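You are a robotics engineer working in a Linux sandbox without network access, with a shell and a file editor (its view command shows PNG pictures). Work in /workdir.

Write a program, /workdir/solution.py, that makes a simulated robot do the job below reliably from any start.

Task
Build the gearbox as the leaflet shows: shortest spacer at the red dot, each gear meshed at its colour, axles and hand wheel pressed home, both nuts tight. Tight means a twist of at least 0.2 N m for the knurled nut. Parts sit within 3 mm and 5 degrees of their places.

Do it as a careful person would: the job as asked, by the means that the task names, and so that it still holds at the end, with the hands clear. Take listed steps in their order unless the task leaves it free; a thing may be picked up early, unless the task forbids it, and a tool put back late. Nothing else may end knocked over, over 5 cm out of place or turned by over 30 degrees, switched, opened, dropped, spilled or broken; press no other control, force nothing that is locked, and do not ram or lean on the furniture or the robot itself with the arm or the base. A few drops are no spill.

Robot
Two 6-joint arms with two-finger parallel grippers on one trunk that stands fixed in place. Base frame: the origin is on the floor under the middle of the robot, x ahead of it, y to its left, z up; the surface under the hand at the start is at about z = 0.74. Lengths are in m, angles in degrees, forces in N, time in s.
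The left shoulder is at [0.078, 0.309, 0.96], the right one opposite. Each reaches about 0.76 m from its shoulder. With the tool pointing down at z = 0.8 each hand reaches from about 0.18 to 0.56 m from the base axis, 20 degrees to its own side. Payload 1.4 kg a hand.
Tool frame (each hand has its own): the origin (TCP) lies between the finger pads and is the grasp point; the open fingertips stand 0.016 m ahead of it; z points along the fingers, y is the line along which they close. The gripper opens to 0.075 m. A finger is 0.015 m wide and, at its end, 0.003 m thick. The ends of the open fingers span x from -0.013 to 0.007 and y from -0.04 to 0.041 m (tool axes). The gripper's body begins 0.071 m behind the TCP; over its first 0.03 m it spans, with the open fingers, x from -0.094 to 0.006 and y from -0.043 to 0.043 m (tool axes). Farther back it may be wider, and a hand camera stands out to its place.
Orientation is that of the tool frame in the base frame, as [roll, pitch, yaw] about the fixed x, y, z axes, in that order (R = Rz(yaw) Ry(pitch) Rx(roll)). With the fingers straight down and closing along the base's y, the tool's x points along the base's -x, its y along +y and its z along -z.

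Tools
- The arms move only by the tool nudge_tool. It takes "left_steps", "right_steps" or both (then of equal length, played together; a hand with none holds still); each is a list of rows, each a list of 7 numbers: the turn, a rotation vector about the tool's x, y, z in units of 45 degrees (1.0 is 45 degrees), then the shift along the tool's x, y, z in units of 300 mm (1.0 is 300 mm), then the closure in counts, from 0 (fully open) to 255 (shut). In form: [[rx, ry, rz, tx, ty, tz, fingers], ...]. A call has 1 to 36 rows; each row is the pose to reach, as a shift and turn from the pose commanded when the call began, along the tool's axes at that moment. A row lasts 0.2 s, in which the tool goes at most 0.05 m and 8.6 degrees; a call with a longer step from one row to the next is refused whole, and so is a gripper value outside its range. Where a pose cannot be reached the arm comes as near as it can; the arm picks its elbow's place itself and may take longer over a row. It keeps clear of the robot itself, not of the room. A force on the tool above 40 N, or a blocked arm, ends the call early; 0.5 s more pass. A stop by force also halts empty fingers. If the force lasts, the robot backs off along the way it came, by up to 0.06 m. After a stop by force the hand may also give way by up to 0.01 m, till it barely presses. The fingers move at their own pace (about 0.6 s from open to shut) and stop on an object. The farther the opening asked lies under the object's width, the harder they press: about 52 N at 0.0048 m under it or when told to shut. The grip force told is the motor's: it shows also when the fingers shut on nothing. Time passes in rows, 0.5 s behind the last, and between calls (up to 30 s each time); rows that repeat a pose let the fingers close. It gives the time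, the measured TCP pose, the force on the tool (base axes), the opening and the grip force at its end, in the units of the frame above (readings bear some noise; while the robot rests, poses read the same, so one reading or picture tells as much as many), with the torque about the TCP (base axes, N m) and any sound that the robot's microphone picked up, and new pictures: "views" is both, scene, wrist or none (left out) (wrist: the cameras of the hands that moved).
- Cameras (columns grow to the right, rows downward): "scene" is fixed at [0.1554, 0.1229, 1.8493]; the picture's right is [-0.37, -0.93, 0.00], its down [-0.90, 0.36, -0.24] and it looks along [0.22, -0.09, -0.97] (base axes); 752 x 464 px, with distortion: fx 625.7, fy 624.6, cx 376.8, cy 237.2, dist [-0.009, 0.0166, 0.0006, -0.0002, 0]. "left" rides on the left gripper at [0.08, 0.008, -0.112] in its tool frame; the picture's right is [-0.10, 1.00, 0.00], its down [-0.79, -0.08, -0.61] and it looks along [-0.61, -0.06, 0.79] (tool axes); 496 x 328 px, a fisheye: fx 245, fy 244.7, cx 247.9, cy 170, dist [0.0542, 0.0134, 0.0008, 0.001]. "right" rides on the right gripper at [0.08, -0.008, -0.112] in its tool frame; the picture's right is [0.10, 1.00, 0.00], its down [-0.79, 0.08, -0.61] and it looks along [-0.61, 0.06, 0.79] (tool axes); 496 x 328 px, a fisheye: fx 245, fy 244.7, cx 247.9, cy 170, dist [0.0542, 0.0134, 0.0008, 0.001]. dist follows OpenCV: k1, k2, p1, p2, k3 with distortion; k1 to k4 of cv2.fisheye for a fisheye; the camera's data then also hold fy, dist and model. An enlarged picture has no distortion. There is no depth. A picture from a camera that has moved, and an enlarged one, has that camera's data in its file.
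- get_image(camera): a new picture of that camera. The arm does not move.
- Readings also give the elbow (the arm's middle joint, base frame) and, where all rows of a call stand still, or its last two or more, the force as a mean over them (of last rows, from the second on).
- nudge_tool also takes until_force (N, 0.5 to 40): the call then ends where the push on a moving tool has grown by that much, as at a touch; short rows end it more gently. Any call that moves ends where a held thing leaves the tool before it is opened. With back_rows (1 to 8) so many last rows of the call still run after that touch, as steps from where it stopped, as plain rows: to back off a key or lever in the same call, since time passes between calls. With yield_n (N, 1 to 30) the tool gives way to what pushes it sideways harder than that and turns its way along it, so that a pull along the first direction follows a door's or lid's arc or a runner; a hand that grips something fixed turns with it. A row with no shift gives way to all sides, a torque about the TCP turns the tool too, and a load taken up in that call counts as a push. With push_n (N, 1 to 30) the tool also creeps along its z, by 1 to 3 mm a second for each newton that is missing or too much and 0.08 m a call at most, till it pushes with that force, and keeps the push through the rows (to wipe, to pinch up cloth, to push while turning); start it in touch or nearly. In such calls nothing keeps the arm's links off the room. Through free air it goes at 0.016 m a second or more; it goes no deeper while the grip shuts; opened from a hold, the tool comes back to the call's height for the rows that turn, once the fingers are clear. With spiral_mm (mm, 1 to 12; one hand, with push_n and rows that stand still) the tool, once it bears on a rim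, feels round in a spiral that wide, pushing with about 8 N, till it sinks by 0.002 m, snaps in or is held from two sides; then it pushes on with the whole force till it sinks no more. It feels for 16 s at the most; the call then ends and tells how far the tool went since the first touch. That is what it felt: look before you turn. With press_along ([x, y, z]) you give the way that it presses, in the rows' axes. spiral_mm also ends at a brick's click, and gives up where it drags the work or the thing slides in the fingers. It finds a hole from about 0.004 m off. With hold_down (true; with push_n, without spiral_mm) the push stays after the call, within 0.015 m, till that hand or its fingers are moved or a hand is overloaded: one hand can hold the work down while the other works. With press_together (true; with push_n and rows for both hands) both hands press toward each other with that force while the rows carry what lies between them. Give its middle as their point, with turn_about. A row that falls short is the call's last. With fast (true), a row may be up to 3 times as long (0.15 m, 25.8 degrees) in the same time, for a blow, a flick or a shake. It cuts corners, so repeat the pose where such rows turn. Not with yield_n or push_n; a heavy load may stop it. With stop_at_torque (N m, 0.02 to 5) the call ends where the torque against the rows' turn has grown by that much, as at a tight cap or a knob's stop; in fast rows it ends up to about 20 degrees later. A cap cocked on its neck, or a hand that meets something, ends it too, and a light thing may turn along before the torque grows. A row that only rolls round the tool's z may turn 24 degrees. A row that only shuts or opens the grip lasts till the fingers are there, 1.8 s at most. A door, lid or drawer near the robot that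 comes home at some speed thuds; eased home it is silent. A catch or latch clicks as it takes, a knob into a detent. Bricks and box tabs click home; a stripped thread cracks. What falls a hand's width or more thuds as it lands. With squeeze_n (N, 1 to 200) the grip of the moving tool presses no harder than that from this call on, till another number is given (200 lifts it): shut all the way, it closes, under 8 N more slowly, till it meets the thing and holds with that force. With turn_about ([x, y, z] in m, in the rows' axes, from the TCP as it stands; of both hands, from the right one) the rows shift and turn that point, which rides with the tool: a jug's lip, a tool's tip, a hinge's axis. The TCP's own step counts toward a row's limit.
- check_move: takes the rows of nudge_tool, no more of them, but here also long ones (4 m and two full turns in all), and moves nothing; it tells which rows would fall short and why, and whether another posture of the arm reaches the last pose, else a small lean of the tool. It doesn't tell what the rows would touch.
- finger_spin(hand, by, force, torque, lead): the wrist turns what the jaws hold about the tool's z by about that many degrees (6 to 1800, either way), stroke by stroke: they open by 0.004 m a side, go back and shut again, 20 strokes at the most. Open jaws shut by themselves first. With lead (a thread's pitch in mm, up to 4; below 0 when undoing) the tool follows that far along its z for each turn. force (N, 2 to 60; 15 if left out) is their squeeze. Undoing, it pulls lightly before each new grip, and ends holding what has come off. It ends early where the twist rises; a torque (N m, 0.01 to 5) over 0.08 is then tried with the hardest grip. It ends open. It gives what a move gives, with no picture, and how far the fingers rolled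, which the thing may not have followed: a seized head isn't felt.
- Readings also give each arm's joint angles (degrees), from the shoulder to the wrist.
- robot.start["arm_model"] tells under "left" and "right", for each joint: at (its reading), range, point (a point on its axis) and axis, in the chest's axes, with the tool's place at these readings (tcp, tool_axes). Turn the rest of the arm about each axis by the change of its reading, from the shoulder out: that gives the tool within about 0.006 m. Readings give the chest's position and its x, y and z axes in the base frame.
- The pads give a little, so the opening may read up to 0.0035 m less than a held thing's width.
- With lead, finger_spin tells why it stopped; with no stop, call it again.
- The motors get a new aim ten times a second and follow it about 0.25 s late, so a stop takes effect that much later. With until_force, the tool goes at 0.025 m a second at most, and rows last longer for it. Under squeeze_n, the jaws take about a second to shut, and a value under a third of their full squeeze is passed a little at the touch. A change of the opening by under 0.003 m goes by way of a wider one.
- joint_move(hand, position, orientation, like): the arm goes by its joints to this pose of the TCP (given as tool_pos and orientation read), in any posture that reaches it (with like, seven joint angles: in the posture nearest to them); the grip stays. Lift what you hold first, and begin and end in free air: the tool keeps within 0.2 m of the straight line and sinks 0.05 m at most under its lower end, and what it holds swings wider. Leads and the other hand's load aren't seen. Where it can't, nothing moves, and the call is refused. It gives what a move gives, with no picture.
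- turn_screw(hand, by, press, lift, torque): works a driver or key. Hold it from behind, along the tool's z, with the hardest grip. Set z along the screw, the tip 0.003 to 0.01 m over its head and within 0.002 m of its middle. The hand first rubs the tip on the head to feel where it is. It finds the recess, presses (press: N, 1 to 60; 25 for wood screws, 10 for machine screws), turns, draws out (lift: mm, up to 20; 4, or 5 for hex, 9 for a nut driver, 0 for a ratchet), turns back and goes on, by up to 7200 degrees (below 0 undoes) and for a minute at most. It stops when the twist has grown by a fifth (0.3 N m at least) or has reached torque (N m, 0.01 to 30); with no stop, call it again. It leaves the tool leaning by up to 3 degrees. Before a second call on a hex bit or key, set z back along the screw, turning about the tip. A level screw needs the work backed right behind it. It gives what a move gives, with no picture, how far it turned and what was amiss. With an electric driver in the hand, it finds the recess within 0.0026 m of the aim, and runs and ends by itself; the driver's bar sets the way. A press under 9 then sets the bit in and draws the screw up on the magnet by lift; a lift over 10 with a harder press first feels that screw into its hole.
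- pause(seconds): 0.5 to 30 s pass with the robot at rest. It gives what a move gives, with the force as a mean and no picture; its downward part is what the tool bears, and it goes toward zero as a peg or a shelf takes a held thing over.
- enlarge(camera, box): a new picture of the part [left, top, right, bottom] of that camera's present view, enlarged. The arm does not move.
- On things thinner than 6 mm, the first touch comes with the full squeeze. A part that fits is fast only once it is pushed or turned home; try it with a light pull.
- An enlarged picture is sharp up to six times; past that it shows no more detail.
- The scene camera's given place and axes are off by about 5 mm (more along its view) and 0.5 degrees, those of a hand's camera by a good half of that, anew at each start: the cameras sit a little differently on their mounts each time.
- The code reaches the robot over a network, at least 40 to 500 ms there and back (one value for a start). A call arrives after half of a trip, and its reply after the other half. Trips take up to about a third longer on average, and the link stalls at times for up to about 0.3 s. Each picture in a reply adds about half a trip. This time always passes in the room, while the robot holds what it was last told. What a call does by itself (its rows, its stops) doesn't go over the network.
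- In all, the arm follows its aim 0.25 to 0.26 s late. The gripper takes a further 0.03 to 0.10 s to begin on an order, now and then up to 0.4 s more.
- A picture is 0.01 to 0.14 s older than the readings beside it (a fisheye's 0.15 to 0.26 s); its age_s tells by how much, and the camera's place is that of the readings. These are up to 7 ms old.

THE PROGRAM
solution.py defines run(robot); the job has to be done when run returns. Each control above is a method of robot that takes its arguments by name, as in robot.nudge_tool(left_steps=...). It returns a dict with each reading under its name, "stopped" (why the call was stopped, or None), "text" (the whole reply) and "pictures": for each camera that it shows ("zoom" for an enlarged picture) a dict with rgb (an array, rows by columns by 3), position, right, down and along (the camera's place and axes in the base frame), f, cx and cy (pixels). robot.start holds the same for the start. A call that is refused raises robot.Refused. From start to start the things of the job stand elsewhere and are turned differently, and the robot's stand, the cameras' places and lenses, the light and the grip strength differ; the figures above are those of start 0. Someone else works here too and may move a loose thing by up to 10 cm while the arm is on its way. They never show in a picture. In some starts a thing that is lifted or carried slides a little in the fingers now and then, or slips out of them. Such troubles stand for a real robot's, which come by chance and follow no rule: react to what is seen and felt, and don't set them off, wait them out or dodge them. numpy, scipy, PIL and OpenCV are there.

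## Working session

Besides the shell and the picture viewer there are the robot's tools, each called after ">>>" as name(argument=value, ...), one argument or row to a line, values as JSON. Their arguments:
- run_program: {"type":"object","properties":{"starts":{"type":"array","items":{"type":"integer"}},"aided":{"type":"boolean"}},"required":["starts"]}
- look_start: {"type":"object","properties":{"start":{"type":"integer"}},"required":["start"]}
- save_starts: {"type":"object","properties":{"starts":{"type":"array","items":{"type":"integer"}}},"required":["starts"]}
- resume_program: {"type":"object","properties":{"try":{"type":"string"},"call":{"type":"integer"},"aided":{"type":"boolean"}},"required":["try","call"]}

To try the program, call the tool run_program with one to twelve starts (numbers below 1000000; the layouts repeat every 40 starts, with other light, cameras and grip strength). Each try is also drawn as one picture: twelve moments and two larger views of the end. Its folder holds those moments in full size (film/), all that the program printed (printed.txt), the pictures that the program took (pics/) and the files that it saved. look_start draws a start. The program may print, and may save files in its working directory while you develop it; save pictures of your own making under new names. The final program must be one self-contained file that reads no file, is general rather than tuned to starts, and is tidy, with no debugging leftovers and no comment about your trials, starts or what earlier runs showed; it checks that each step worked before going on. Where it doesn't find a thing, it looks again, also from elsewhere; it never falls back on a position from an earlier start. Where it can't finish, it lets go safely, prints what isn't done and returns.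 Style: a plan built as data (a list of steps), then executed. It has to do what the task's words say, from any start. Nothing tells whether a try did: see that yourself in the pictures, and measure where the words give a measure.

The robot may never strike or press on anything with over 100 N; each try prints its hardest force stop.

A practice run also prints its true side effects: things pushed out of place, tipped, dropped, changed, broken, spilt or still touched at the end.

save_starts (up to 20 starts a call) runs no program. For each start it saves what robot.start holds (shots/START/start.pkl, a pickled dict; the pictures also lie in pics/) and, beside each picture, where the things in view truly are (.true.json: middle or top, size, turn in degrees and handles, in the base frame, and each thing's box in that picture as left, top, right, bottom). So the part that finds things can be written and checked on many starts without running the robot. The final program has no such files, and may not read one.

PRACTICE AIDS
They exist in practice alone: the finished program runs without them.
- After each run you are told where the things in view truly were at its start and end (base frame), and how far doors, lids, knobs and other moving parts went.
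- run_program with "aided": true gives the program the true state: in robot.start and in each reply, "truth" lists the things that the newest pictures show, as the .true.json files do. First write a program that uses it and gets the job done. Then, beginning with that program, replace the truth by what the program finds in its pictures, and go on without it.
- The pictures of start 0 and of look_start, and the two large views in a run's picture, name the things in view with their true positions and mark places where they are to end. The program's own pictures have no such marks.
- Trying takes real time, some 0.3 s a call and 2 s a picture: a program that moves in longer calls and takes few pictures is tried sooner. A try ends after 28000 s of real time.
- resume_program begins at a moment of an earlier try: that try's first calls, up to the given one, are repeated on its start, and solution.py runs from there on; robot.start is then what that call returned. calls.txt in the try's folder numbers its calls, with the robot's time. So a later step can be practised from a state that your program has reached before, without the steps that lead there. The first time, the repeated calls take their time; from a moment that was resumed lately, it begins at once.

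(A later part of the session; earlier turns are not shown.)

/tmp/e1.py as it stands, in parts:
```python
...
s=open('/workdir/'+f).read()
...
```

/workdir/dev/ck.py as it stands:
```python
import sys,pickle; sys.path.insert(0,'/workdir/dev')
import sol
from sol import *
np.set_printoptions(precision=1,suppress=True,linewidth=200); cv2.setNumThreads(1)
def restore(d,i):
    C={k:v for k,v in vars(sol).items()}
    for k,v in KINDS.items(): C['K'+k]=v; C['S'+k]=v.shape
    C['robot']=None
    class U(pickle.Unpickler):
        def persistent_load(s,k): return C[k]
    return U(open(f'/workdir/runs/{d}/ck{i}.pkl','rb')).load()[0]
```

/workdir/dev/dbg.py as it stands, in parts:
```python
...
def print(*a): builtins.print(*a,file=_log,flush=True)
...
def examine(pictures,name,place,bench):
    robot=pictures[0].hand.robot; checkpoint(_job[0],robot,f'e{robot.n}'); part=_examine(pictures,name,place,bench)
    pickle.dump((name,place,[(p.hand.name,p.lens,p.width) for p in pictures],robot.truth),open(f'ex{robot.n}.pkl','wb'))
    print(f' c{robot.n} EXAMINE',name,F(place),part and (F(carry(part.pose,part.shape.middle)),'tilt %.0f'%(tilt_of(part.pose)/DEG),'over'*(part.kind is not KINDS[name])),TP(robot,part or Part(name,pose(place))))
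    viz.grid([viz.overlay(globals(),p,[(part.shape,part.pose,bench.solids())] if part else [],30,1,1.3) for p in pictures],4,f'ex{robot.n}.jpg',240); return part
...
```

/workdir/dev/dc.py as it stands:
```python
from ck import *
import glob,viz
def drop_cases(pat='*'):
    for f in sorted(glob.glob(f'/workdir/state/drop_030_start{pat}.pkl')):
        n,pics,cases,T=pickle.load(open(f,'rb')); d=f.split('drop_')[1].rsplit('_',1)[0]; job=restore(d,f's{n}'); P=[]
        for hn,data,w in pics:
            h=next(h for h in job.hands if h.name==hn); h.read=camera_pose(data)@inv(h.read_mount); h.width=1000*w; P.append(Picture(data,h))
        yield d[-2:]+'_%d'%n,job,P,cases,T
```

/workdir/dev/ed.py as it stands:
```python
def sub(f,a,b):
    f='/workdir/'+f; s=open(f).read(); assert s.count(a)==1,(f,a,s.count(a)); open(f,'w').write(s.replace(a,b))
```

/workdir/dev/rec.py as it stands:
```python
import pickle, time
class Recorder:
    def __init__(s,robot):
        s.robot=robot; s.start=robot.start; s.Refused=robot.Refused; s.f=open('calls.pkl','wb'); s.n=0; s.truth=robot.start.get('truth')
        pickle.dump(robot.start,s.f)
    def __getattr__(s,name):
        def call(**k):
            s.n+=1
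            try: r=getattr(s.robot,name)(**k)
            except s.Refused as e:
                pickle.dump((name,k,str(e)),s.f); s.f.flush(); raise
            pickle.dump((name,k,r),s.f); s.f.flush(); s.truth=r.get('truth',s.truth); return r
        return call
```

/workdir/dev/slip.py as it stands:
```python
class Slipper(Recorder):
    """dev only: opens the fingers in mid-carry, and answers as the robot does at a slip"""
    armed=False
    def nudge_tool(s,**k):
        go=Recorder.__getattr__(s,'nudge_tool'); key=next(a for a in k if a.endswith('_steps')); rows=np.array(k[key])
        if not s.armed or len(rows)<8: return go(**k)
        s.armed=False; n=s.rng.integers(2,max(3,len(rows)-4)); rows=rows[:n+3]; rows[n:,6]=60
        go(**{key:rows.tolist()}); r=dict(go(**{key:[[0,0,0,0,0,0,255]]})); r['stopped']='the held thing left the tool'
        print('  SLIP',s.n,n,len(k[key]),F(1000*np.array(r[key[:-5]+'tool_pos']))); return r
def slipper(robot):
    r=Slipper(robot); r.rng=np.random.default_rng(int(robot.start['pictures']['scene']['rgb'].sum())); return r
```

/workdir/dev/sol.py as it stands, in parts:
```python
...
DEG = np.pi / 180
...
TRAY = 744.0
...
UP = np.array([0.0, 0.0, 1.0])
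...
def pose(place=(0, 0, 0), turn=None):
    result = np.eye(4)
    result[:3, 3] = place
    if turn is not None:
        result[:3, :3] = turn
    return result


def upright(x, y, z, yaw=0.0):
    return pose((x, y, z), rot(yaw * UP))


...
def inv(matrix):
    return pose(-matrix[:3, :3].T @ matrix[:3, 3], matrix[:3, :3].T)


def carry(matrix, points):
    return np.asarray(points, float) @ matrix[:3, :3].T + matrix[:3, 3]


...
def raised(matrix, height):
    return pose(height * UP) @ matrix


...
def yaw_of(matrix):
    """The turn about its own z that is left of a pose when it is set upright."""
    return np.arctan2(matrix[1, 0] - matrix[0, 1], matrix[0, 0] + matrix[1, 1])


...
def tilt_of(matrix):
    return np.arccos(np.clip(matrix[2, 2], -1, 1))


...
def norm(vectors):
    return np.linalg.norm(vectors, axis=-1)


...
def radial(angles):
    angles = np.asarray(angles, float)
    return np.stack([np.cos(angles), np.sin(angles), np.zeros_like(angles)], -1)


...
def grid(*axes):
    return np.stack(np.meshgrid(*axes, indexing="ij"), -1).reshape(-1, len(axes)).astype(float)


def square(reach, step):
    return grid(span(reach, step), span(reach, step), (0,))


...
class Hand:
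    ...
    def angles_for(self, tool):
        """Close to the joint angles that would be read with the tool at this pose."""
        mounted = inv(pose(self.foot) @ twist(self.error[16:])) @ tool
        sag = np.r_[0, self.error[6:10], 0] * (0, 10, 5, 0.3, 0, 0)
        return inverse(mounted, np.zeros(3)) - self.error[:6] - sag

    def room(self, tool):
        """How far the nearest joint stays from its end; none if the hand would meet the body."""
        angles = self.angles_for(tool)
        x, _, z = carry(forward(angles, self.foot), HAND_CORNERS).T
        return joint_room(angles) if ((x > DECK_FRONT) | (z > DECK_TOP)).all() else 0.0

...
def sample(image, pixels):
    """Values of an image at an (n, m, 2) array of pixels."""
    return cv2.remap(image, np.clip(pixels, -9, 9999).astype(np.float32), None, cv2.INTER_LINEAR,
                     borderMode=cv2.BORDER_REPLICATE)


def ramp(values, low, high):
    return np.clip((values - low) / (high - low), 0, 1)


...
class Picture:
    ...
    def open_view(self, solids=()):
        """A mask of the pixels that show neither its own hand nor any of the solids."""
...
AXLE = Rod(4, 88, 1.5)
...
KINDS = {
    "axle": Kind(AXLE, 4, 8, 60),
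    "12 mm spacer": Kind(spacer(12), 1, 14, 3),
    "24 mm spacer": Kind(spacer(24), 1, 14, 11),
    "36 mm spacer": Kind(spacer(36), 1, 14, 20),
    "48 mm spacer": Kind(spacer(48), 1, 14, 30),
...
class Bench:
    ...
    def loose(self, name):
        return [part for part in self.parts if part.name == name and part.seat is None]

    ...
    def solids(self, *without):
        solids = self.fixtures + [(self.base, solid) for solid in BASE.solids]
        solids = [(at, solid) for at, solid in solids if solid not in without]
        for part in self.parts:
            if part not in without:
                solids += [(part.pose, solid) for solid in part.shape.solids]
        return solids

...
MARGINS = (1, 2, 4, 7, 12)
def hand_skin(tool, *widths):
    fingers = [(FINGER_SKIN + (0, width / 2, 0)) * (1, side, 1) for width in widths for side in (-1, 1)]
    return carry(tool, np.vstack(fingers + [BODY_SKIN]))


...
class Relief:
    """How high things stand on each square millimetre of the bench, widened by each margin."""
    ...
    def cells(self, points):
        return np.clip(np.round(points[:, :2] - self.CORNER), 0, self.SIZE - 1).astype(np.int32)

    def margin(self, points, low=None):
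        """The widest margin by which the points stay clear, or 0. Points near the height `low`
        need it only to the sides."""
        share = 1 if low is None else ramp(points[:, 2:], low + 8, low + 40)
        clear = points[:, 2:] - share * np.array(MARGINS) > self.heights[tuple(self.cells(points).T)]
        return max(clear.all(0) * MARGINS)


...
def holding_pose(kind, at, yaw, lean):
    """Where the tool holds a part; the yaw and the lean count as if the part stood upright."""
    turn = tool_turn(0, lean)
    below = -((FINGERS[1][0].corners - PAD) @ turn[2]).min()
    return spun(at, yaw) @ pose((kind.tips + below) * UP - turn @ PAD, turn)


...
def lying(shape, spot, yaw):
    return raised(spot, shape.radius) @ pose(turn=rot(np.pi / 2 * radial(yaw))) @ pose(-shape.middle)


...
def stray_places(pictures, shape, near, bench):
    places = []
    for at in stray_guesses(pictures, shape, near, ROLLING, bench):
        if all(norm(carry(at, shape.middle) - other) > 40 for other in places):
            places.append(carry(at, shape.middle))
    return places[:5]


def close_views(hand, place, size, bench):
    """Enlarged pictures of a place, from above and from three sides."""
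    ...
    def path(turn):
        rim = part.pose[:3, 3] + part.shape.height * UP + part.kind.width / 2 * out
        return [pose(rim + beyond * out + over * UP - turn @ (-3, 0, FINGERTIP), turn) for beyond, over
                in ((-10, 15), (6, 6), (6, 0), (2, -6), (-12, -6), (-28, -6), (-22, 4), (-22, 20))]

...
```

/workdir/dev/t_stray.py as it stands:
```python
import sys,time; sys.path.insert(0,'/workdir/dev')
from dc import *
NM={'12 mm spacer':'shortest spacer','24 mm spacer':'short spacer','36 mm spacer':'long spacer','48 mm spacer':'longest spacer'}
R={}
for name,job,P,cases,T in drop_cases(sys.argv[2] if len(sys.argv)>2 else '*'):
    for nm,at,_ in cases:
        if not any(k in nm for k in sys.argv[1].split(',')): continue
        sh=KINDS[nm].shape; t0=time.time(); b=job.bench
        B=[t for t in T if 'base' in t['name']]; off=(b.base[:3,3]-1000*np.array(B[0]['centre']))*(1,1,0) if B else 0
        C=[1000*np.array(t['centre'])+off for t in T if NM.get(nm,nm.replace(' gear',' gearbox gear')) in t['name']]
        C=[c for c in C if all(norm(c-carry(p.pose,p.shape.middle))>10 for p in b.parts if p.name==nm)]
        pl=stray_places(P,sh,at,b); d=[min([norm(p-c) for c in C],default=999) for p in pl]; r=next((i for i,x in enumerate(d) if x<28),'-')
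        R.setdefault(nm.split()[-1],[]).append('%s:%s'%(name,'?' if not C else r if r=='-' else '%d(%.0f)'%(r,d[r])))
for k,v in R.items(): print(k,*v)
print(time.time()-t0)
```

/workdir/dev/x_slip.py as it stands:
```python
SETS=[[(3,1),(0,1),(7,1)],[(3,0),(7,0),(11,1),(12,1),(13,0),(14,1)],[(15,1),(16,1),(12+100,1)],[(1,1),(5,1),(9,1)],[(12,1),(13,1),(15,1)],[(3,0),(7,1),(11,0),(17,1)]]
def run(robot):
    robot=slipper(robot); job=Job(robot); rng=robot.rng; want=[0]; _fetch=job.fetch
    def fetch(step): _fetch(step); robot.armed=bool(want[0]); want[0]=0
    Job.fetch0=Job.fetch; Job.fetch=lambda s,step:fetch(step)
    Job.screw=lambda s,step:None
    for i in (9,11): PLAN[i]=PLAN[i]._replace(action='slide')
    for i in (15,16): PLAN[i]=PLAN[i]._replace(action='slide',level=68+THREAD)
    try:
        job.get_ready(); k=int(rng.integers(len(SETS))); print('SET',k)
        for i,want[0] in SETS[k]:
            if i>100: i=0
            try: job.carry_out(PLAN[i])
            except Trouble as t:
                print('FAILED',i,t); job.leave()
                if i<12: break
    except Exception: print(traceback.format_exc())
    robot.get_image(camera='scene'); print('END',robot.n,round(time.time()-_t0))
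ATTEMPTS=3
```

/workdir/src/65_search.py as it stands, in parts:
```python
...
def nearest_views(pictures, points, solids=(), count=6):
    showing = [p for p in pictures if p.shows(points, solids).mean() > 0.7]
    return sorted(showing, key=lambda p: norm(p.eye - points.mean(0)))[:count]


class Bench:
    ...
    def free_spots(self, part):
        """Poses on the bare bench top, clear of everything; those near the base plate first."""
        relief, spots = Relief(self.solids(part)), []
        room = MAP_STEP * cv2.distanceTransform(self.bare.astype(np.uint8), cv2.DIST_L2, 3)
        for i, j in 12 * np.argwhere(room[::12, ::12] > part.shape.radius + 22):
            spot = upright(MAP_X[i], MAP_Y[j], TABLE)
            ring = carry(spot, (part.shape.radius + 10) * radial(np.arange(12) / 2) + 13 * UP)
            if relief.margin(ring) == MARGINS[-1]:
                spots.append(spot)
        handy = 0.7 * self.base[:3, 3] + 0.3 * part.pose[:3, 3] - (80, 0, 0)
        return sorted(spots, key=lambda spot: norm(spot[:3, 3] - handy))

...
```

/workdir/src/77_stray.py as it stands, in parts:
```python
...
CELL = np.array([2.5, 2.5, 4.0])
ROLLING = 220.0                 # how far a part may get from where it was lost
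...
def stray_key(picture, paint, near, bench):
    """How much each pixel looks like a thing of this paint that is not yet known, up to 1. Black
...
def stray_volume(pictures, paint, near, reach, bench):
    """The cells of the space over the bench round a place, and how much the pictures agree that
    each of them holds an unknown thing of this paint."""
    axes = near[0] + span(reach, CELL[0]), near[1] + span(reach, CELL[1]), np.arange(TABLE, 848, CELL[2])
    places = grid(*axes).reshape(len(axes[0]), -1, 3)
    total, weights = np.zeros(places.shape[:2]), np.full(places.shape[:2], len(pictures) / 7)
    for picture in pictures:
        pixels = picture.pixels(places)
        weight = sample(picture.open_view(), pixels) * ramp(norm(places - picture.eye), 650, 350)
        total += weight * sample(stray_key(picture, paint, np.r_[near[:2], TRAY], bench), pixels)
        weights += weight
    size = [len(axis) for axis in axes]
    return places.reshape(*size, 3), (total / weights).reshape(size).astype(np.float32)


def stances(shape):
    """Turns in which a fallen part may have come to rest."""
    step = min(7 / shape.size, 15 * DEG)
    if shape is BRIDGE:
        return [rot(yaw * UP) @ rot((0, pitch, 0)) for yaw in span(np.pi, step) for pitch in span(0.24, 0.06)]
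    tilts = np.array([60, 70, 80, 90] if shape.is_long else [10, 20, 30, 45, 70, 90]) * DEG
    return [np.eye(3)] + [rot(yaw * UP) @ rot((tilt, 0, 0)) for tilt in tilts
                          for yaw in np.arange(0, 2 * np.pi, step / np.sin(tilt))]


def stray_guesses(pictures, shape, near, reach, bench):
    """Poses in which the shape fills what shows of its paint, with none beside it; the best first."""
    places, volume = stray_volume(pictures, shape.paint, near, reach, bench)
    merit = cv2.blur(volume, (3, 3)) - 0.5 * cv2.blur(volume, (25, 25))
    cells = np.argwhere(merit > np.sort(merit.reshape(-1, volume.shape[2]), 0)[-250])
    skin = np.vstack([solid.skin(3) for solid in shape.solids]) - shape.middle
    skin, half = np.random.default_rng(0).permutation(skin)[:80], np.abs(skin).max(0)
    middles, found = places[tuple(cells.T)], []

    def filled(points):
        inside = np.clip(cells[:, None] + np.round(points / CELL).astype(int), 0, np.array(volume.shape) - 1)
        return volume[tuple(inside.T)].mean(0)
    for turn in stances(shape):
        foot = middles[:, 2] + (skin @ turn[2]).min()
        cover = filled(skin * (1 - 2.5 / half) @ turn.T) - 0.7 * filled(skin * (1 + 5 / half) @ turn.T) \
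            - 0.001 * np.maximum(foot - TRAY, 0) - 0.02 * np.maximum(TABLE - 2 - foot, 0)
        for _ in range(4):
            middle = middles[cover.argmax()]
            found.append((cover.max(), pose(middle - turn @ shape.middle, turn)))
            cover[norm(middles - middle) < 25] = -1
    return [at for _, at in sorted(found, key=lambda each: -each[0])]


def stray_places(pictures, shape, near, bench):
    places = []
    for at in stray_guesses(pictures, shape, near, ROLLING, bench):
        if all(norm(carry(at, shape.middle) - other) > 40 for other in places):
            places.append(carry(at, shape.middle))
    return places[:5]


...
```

```bash
cd /workdir; cat > /tmp/d.py <<'E'
import sys,time; sys.path.insert(0,'/workdir/dev')
from ck import *
job=restore('029_start44',4); b=job.bench; old=b.loose('12 mm spacer')[0]; b.parts.remove(old); k=old.kind
at=lying(k.shape,upright(360,10,740),np.arctan2(.4,.9)+np.pi/2); R=Relief(b.solids()); print(at[:3],carry(inv(b.base),at[:3,3]),yaw_of(b.base)/DEG,[t[:2,3] for t in b.trays])
for h in job.hands:
  for lean in (-45,60,90):
    for y in (20,30,200,210):
        t=holding_pose(k,raised(at,5),y*DEG,lean*DEG); s=hand_skin(t,14,23)
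        if h.room(t)>0: print(h.name,lean,y,round(h.room(t)/DEG),s[:,2].min().round(1),R.margin(s,s[:,2].min()))
E
python3 /tmp/d.py
```

```text
[[  0.2  -0.4   0.9 354.5]
 [ -0.4   0.8   0.4   7.6]
 [ -0.9  -0.4   0.  747. ]] [  94.7 -137.3  -15. ] -86.76745794821362 [array([445.9, 412.9]), array([ 485.8, -202.9])]
left 60 20 17 744.1 0
left 90 20 48 745.5 0
left 90 30 33 745.0 0
right 90 20 25 745.5 0
right 90 30 31 745.0 0
```

```bash
cd /workdir; cat >> /tmp/d.py <<'E'
t=holding_pose(k,raised(at,5),20*DEG,90*DEG); s=hand_skin(t,14,23); H=R.heights[tuple(R.cells(s).T)][:,0]; bad=s[:,2]<H+1; print(s[bad].mean(0),H[bad].max(),[(p.name,p.pose[:2,3]) for p in b.parts if norm(p.pose[:2,3]-(360,10))<120])
E
python3 /tmp/d.py | tail -1
```

```text
[368.9  17.7 766.4] 802.0 [('pillar', array([370.5,  16.5]))]
```

```bash
cd /workdir; cat > /tmp/e.py <<'E'
import sys; sys.path.insert(0,'/workdir/dev')
from ed import sub
sub('src/65_search.py','''            ring = carry(spot, (part.shape.radius + 10) * radial(np.arange(12) / 2) + 13 * UP)
            if relief.margin(ring) == MARGINS[-1]:''','''            if relief.margin(carry(spot, square(part.shape.size, 5) + 13 * UP)) == MARGINS[-1]:''')
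E
python3 /tmp/e.py; python3 dev/build.py rec.py dbg.py slip.py x_slip.py
cat > /tmp/d.py <<'E'
import sys,time; sys.path.insert(0,'/workdir/dev')
from dc import *
sol.travel=lambda h,t,b,**k: print(t[:3,3].round(),(h.angles_for(t)/DEG).round())
for name,job,P,cases,T in drop_cases('46_413'):
    for nm,at,_ in cases:
        b=job.bench; pl=stray_places(P,KINDS[nm].shape,at,b)[0]; t=time.time()
        h=min(job.hands,key=lambda h:norm(h.foot-pl)); h.look=lambda p:None; list(close_views(h,pl,KINDS[nm].shape.size,b))
        p=examine(nearest_views(P,pl[None],(),4),nm,pl,b); print(nm,pl,p and (tilt_of(p.pose)/DEG,carry(p.pose,p.shape.middle)),time.time()-t)
import resource; print(resource.getrusage(0).ru_maxrss/1e3)
E
OMP_NUM_THREADS=1 python3 /tmp/d.py
```

```text
[562. 173. 885.] [-13.  51. -37. -30. -14. -43.]
[544. 112. 880.] [-25.  46. -28. -39.  20.  43.]
[549. 147. 885.] [-18.  46. -28. -40.   1.  -0.]
[568. 209. 873.] [ -5.  50. -32. -31. -30. -70.]
axle [592.2 142.7 744. ] (np.float64(89.20873982466617), array([592.3, 144.3, 744.6])) 2.891864538192749
[445. 400. 955.] [ 27.  28. -12. -15. -13.  78.]
[420. 424. 945.] [ 22.  23.  -7. -16. -20. -97.]
[374. 332. 945.] [  5.  -2.  24. -45.   2.  -0.]
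[477. 296. 952.] [ -1.  33. -24.  -6.  15. 107.]
bridge [451.6 350.4 752. ] (np.float64(11.773487774582076), array([476. , 353. , 755.6])) 11.908549070358276
[512.  68. 890.] [-28.  53. -43. -26.  -4. -20.]
[497.  29. 883.] [-36.  52. -40. -25.  26.  65.]
[520.  92. 887.] [-23.  51. -39. -23. -18. -64.]
[498.  56. 887.] [-31.  43. -25. -40.   9.  21.]
blue gear [530.3  60.3 760. ] (np.float64(21.22295723671983), array([529.9,  61.5, 763.3])) 4.351731777191162
[555. 129. 912.] [-19.  50. -43. -29.  -7. -22.]
[550.  71. 891.] [-29.  54. -44. -31.  20.  43.]
[580. 183. 876.] [ -6.  55. -39. -29. -37. -72.]
[523.  91. 945.] [-26.  47. -44. -24.   9.  22.]
pillar [603.1  99.2 752. ] (np.float64(88.38419410898682), array([607.3,  98.5, 750.8])) 2.287865400314331
[522. -42. 886.] [ 30.  50. -34. -38. -10. -21.]
[ 541. -104.  901.] [ 19.  52. -42. -26.  20.  44.]
[524. -61. 886.] [ 27.  46. -27. -43.   0.  -0.]
[533. -79. 886.] [ 23.  48. -30. -40.  11.  21.]
nut [577.1 -45.2 752. ] (np.float64(2.1811061243166585), array([579.7, -45.1, 750.8])) 3.488271474838257
301.192
```

```bash
cd /workdir; cat > /tmp/e.py <<'E'
s=open('/workdir/src/77_stray.py').read()
a=s.index('    places = grid(*axes).reshape(len(axes[0]), -1, 3)'); b=s.index('def stances')
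s=s[:a]+'''    places = np.stack(np.meshgrid(*map(np.float32, axes), indexing="ij"), -1)
    total, weights = np.zeros((2, *places.shape[:3]), np.float32)
    for picture in pictures:
        key, mask = stray_key(picture, paint, np.r_[near[:2], TRAY], bench), picture.open_view()
        for i, strip in enumerate(places):
            pixels = picture.pixels(strip)
            weight = sample(mask, pixels) * ramp(norm(strip - picture.eye), 650, 350)
            total[i] += weight * sample(key, pixels)
            weights[i] += weight
    return places, total / (weights + len(pictures) / 7)


'''+s[b:]
open('/workdir/src/77_stray.py','w').write(s)
E
python3 /tmp/e.py; python3 dev/build.py rec.py dbg.py slip.py x_slip.py; OMP_NUM_THREADS=1 python3 /tmp/d.py | tail -2; export OMP_NUM_THREADS=1; (python3 dev/t_stray.py axle,spacer > /tmp/o1 2>&1 &  python3 dev/t_stray.py gear,bridge > /tmp/o2 2>&1; wait); cat /tmp/o1 /tmp/o2 | sed 's/[0-9_]*://g'
```

```text
nut [577.1 -45.2 752. ] (np.float64(2.1985920382725372), array([579.7, -45.1, 750.8])) 3.6551320552825928
190.728
axle 0(7) 0(13) - 2(13) 1(2) 0(3) - - 0(0) 0(4) 0(2) 0(7) 0(10) 2(2) 1(6) 0(3) - 0(10) - 0(14)
spacer 0(3) 0(19) 0(5) 0(4) 0(2) 0(5) 0(7) 0(1) 0(5) 0(2)
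3.5337345600128174
gear 0(2) 0(11) 0(9) 0(11) 0(5) 0(6) 0(4) 0(4) 0(4) 0(4) 0(13) 0(5) 0(2) 1(15) 0(3) 0(7) 0(2) 0(3) 0(6) 0(5)
bridge 0(18) 0(21) - 0(13) 0(25) 0(26) - 1(26) - 0(6)
2.2396602630615234
```

```bash
cd /workdir; cat > /tmp/e.py <<'E'
import sys; sys.path.insert(0,'/workdir/dev')
from ed import sub
sub('src/77_stray.py','''    merit = cv2.blur(volume, (3, 3)) - 0.5 * cv2.blur(volume, (25, 25))
''','''    merit = cv2.blur(volume, (3, 3))
    if shape is not AXLE:
        merit = np.sqrt(merit.clip(0)) * cv2.GaussianBlur(volume, (0, 0), shape.size / CELL[0] / 1.5)
''')
sub('src/77_stray.py','''    places = []
    for at in stray_guesses(pictures, shape, near, ROLLING, bench):
''','''    """Where round this place a fallen part is most likely to be."""
    places, guesses = [], stray_guesses(pictures, shape, near, ROLLING, bench)
    for at in guesses[:1] + [min(guesses, key=tilt_of)] + guesses:
''')
E
python3 /tmp/e.py; python3 dev/build.py rec.py dbg.py slip.py x_slip.py;  export OMP_NUM_THREADS=1; (python3 dev/t_stray.py axle,spacer > /tmp/o1 2>&1 &  python3 dev/t_stray.py gear,bridge > /tmp/o2 2>&1; wait); cat /tmp/o1 /tmp/o2 | sed 's/[0-9_]*://g'
```

```text
axle 0(7) 0(13) - - 2(2) 0(3) - 1(6) 0(0) 0(4) 0(2) 0(7) 0(10) 2(2) 2(6) 0(3) - 0(10) - 0(14)
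spacer 0(3) 0(19) 0(5) 0(4) 0(2) 0(5) 0(7) 0(1) 0(5) 0(2)
3.434595823287964
gear 0(2) 0(1) 0(9) 0(6) 0(2) 0(6) 0(4) 0(4) 0(4) 0(4) 0(13) 0(3) 0(2) 1(15) 0(3) 0(7) 0(2) 0(3) 0(1) 0(1)
bridge 0(6) 0(5) 0(11) 0(6) 0(14) 1(20) 0(11) 0(12) 0(4) 0(5)
2.627495050430298
```

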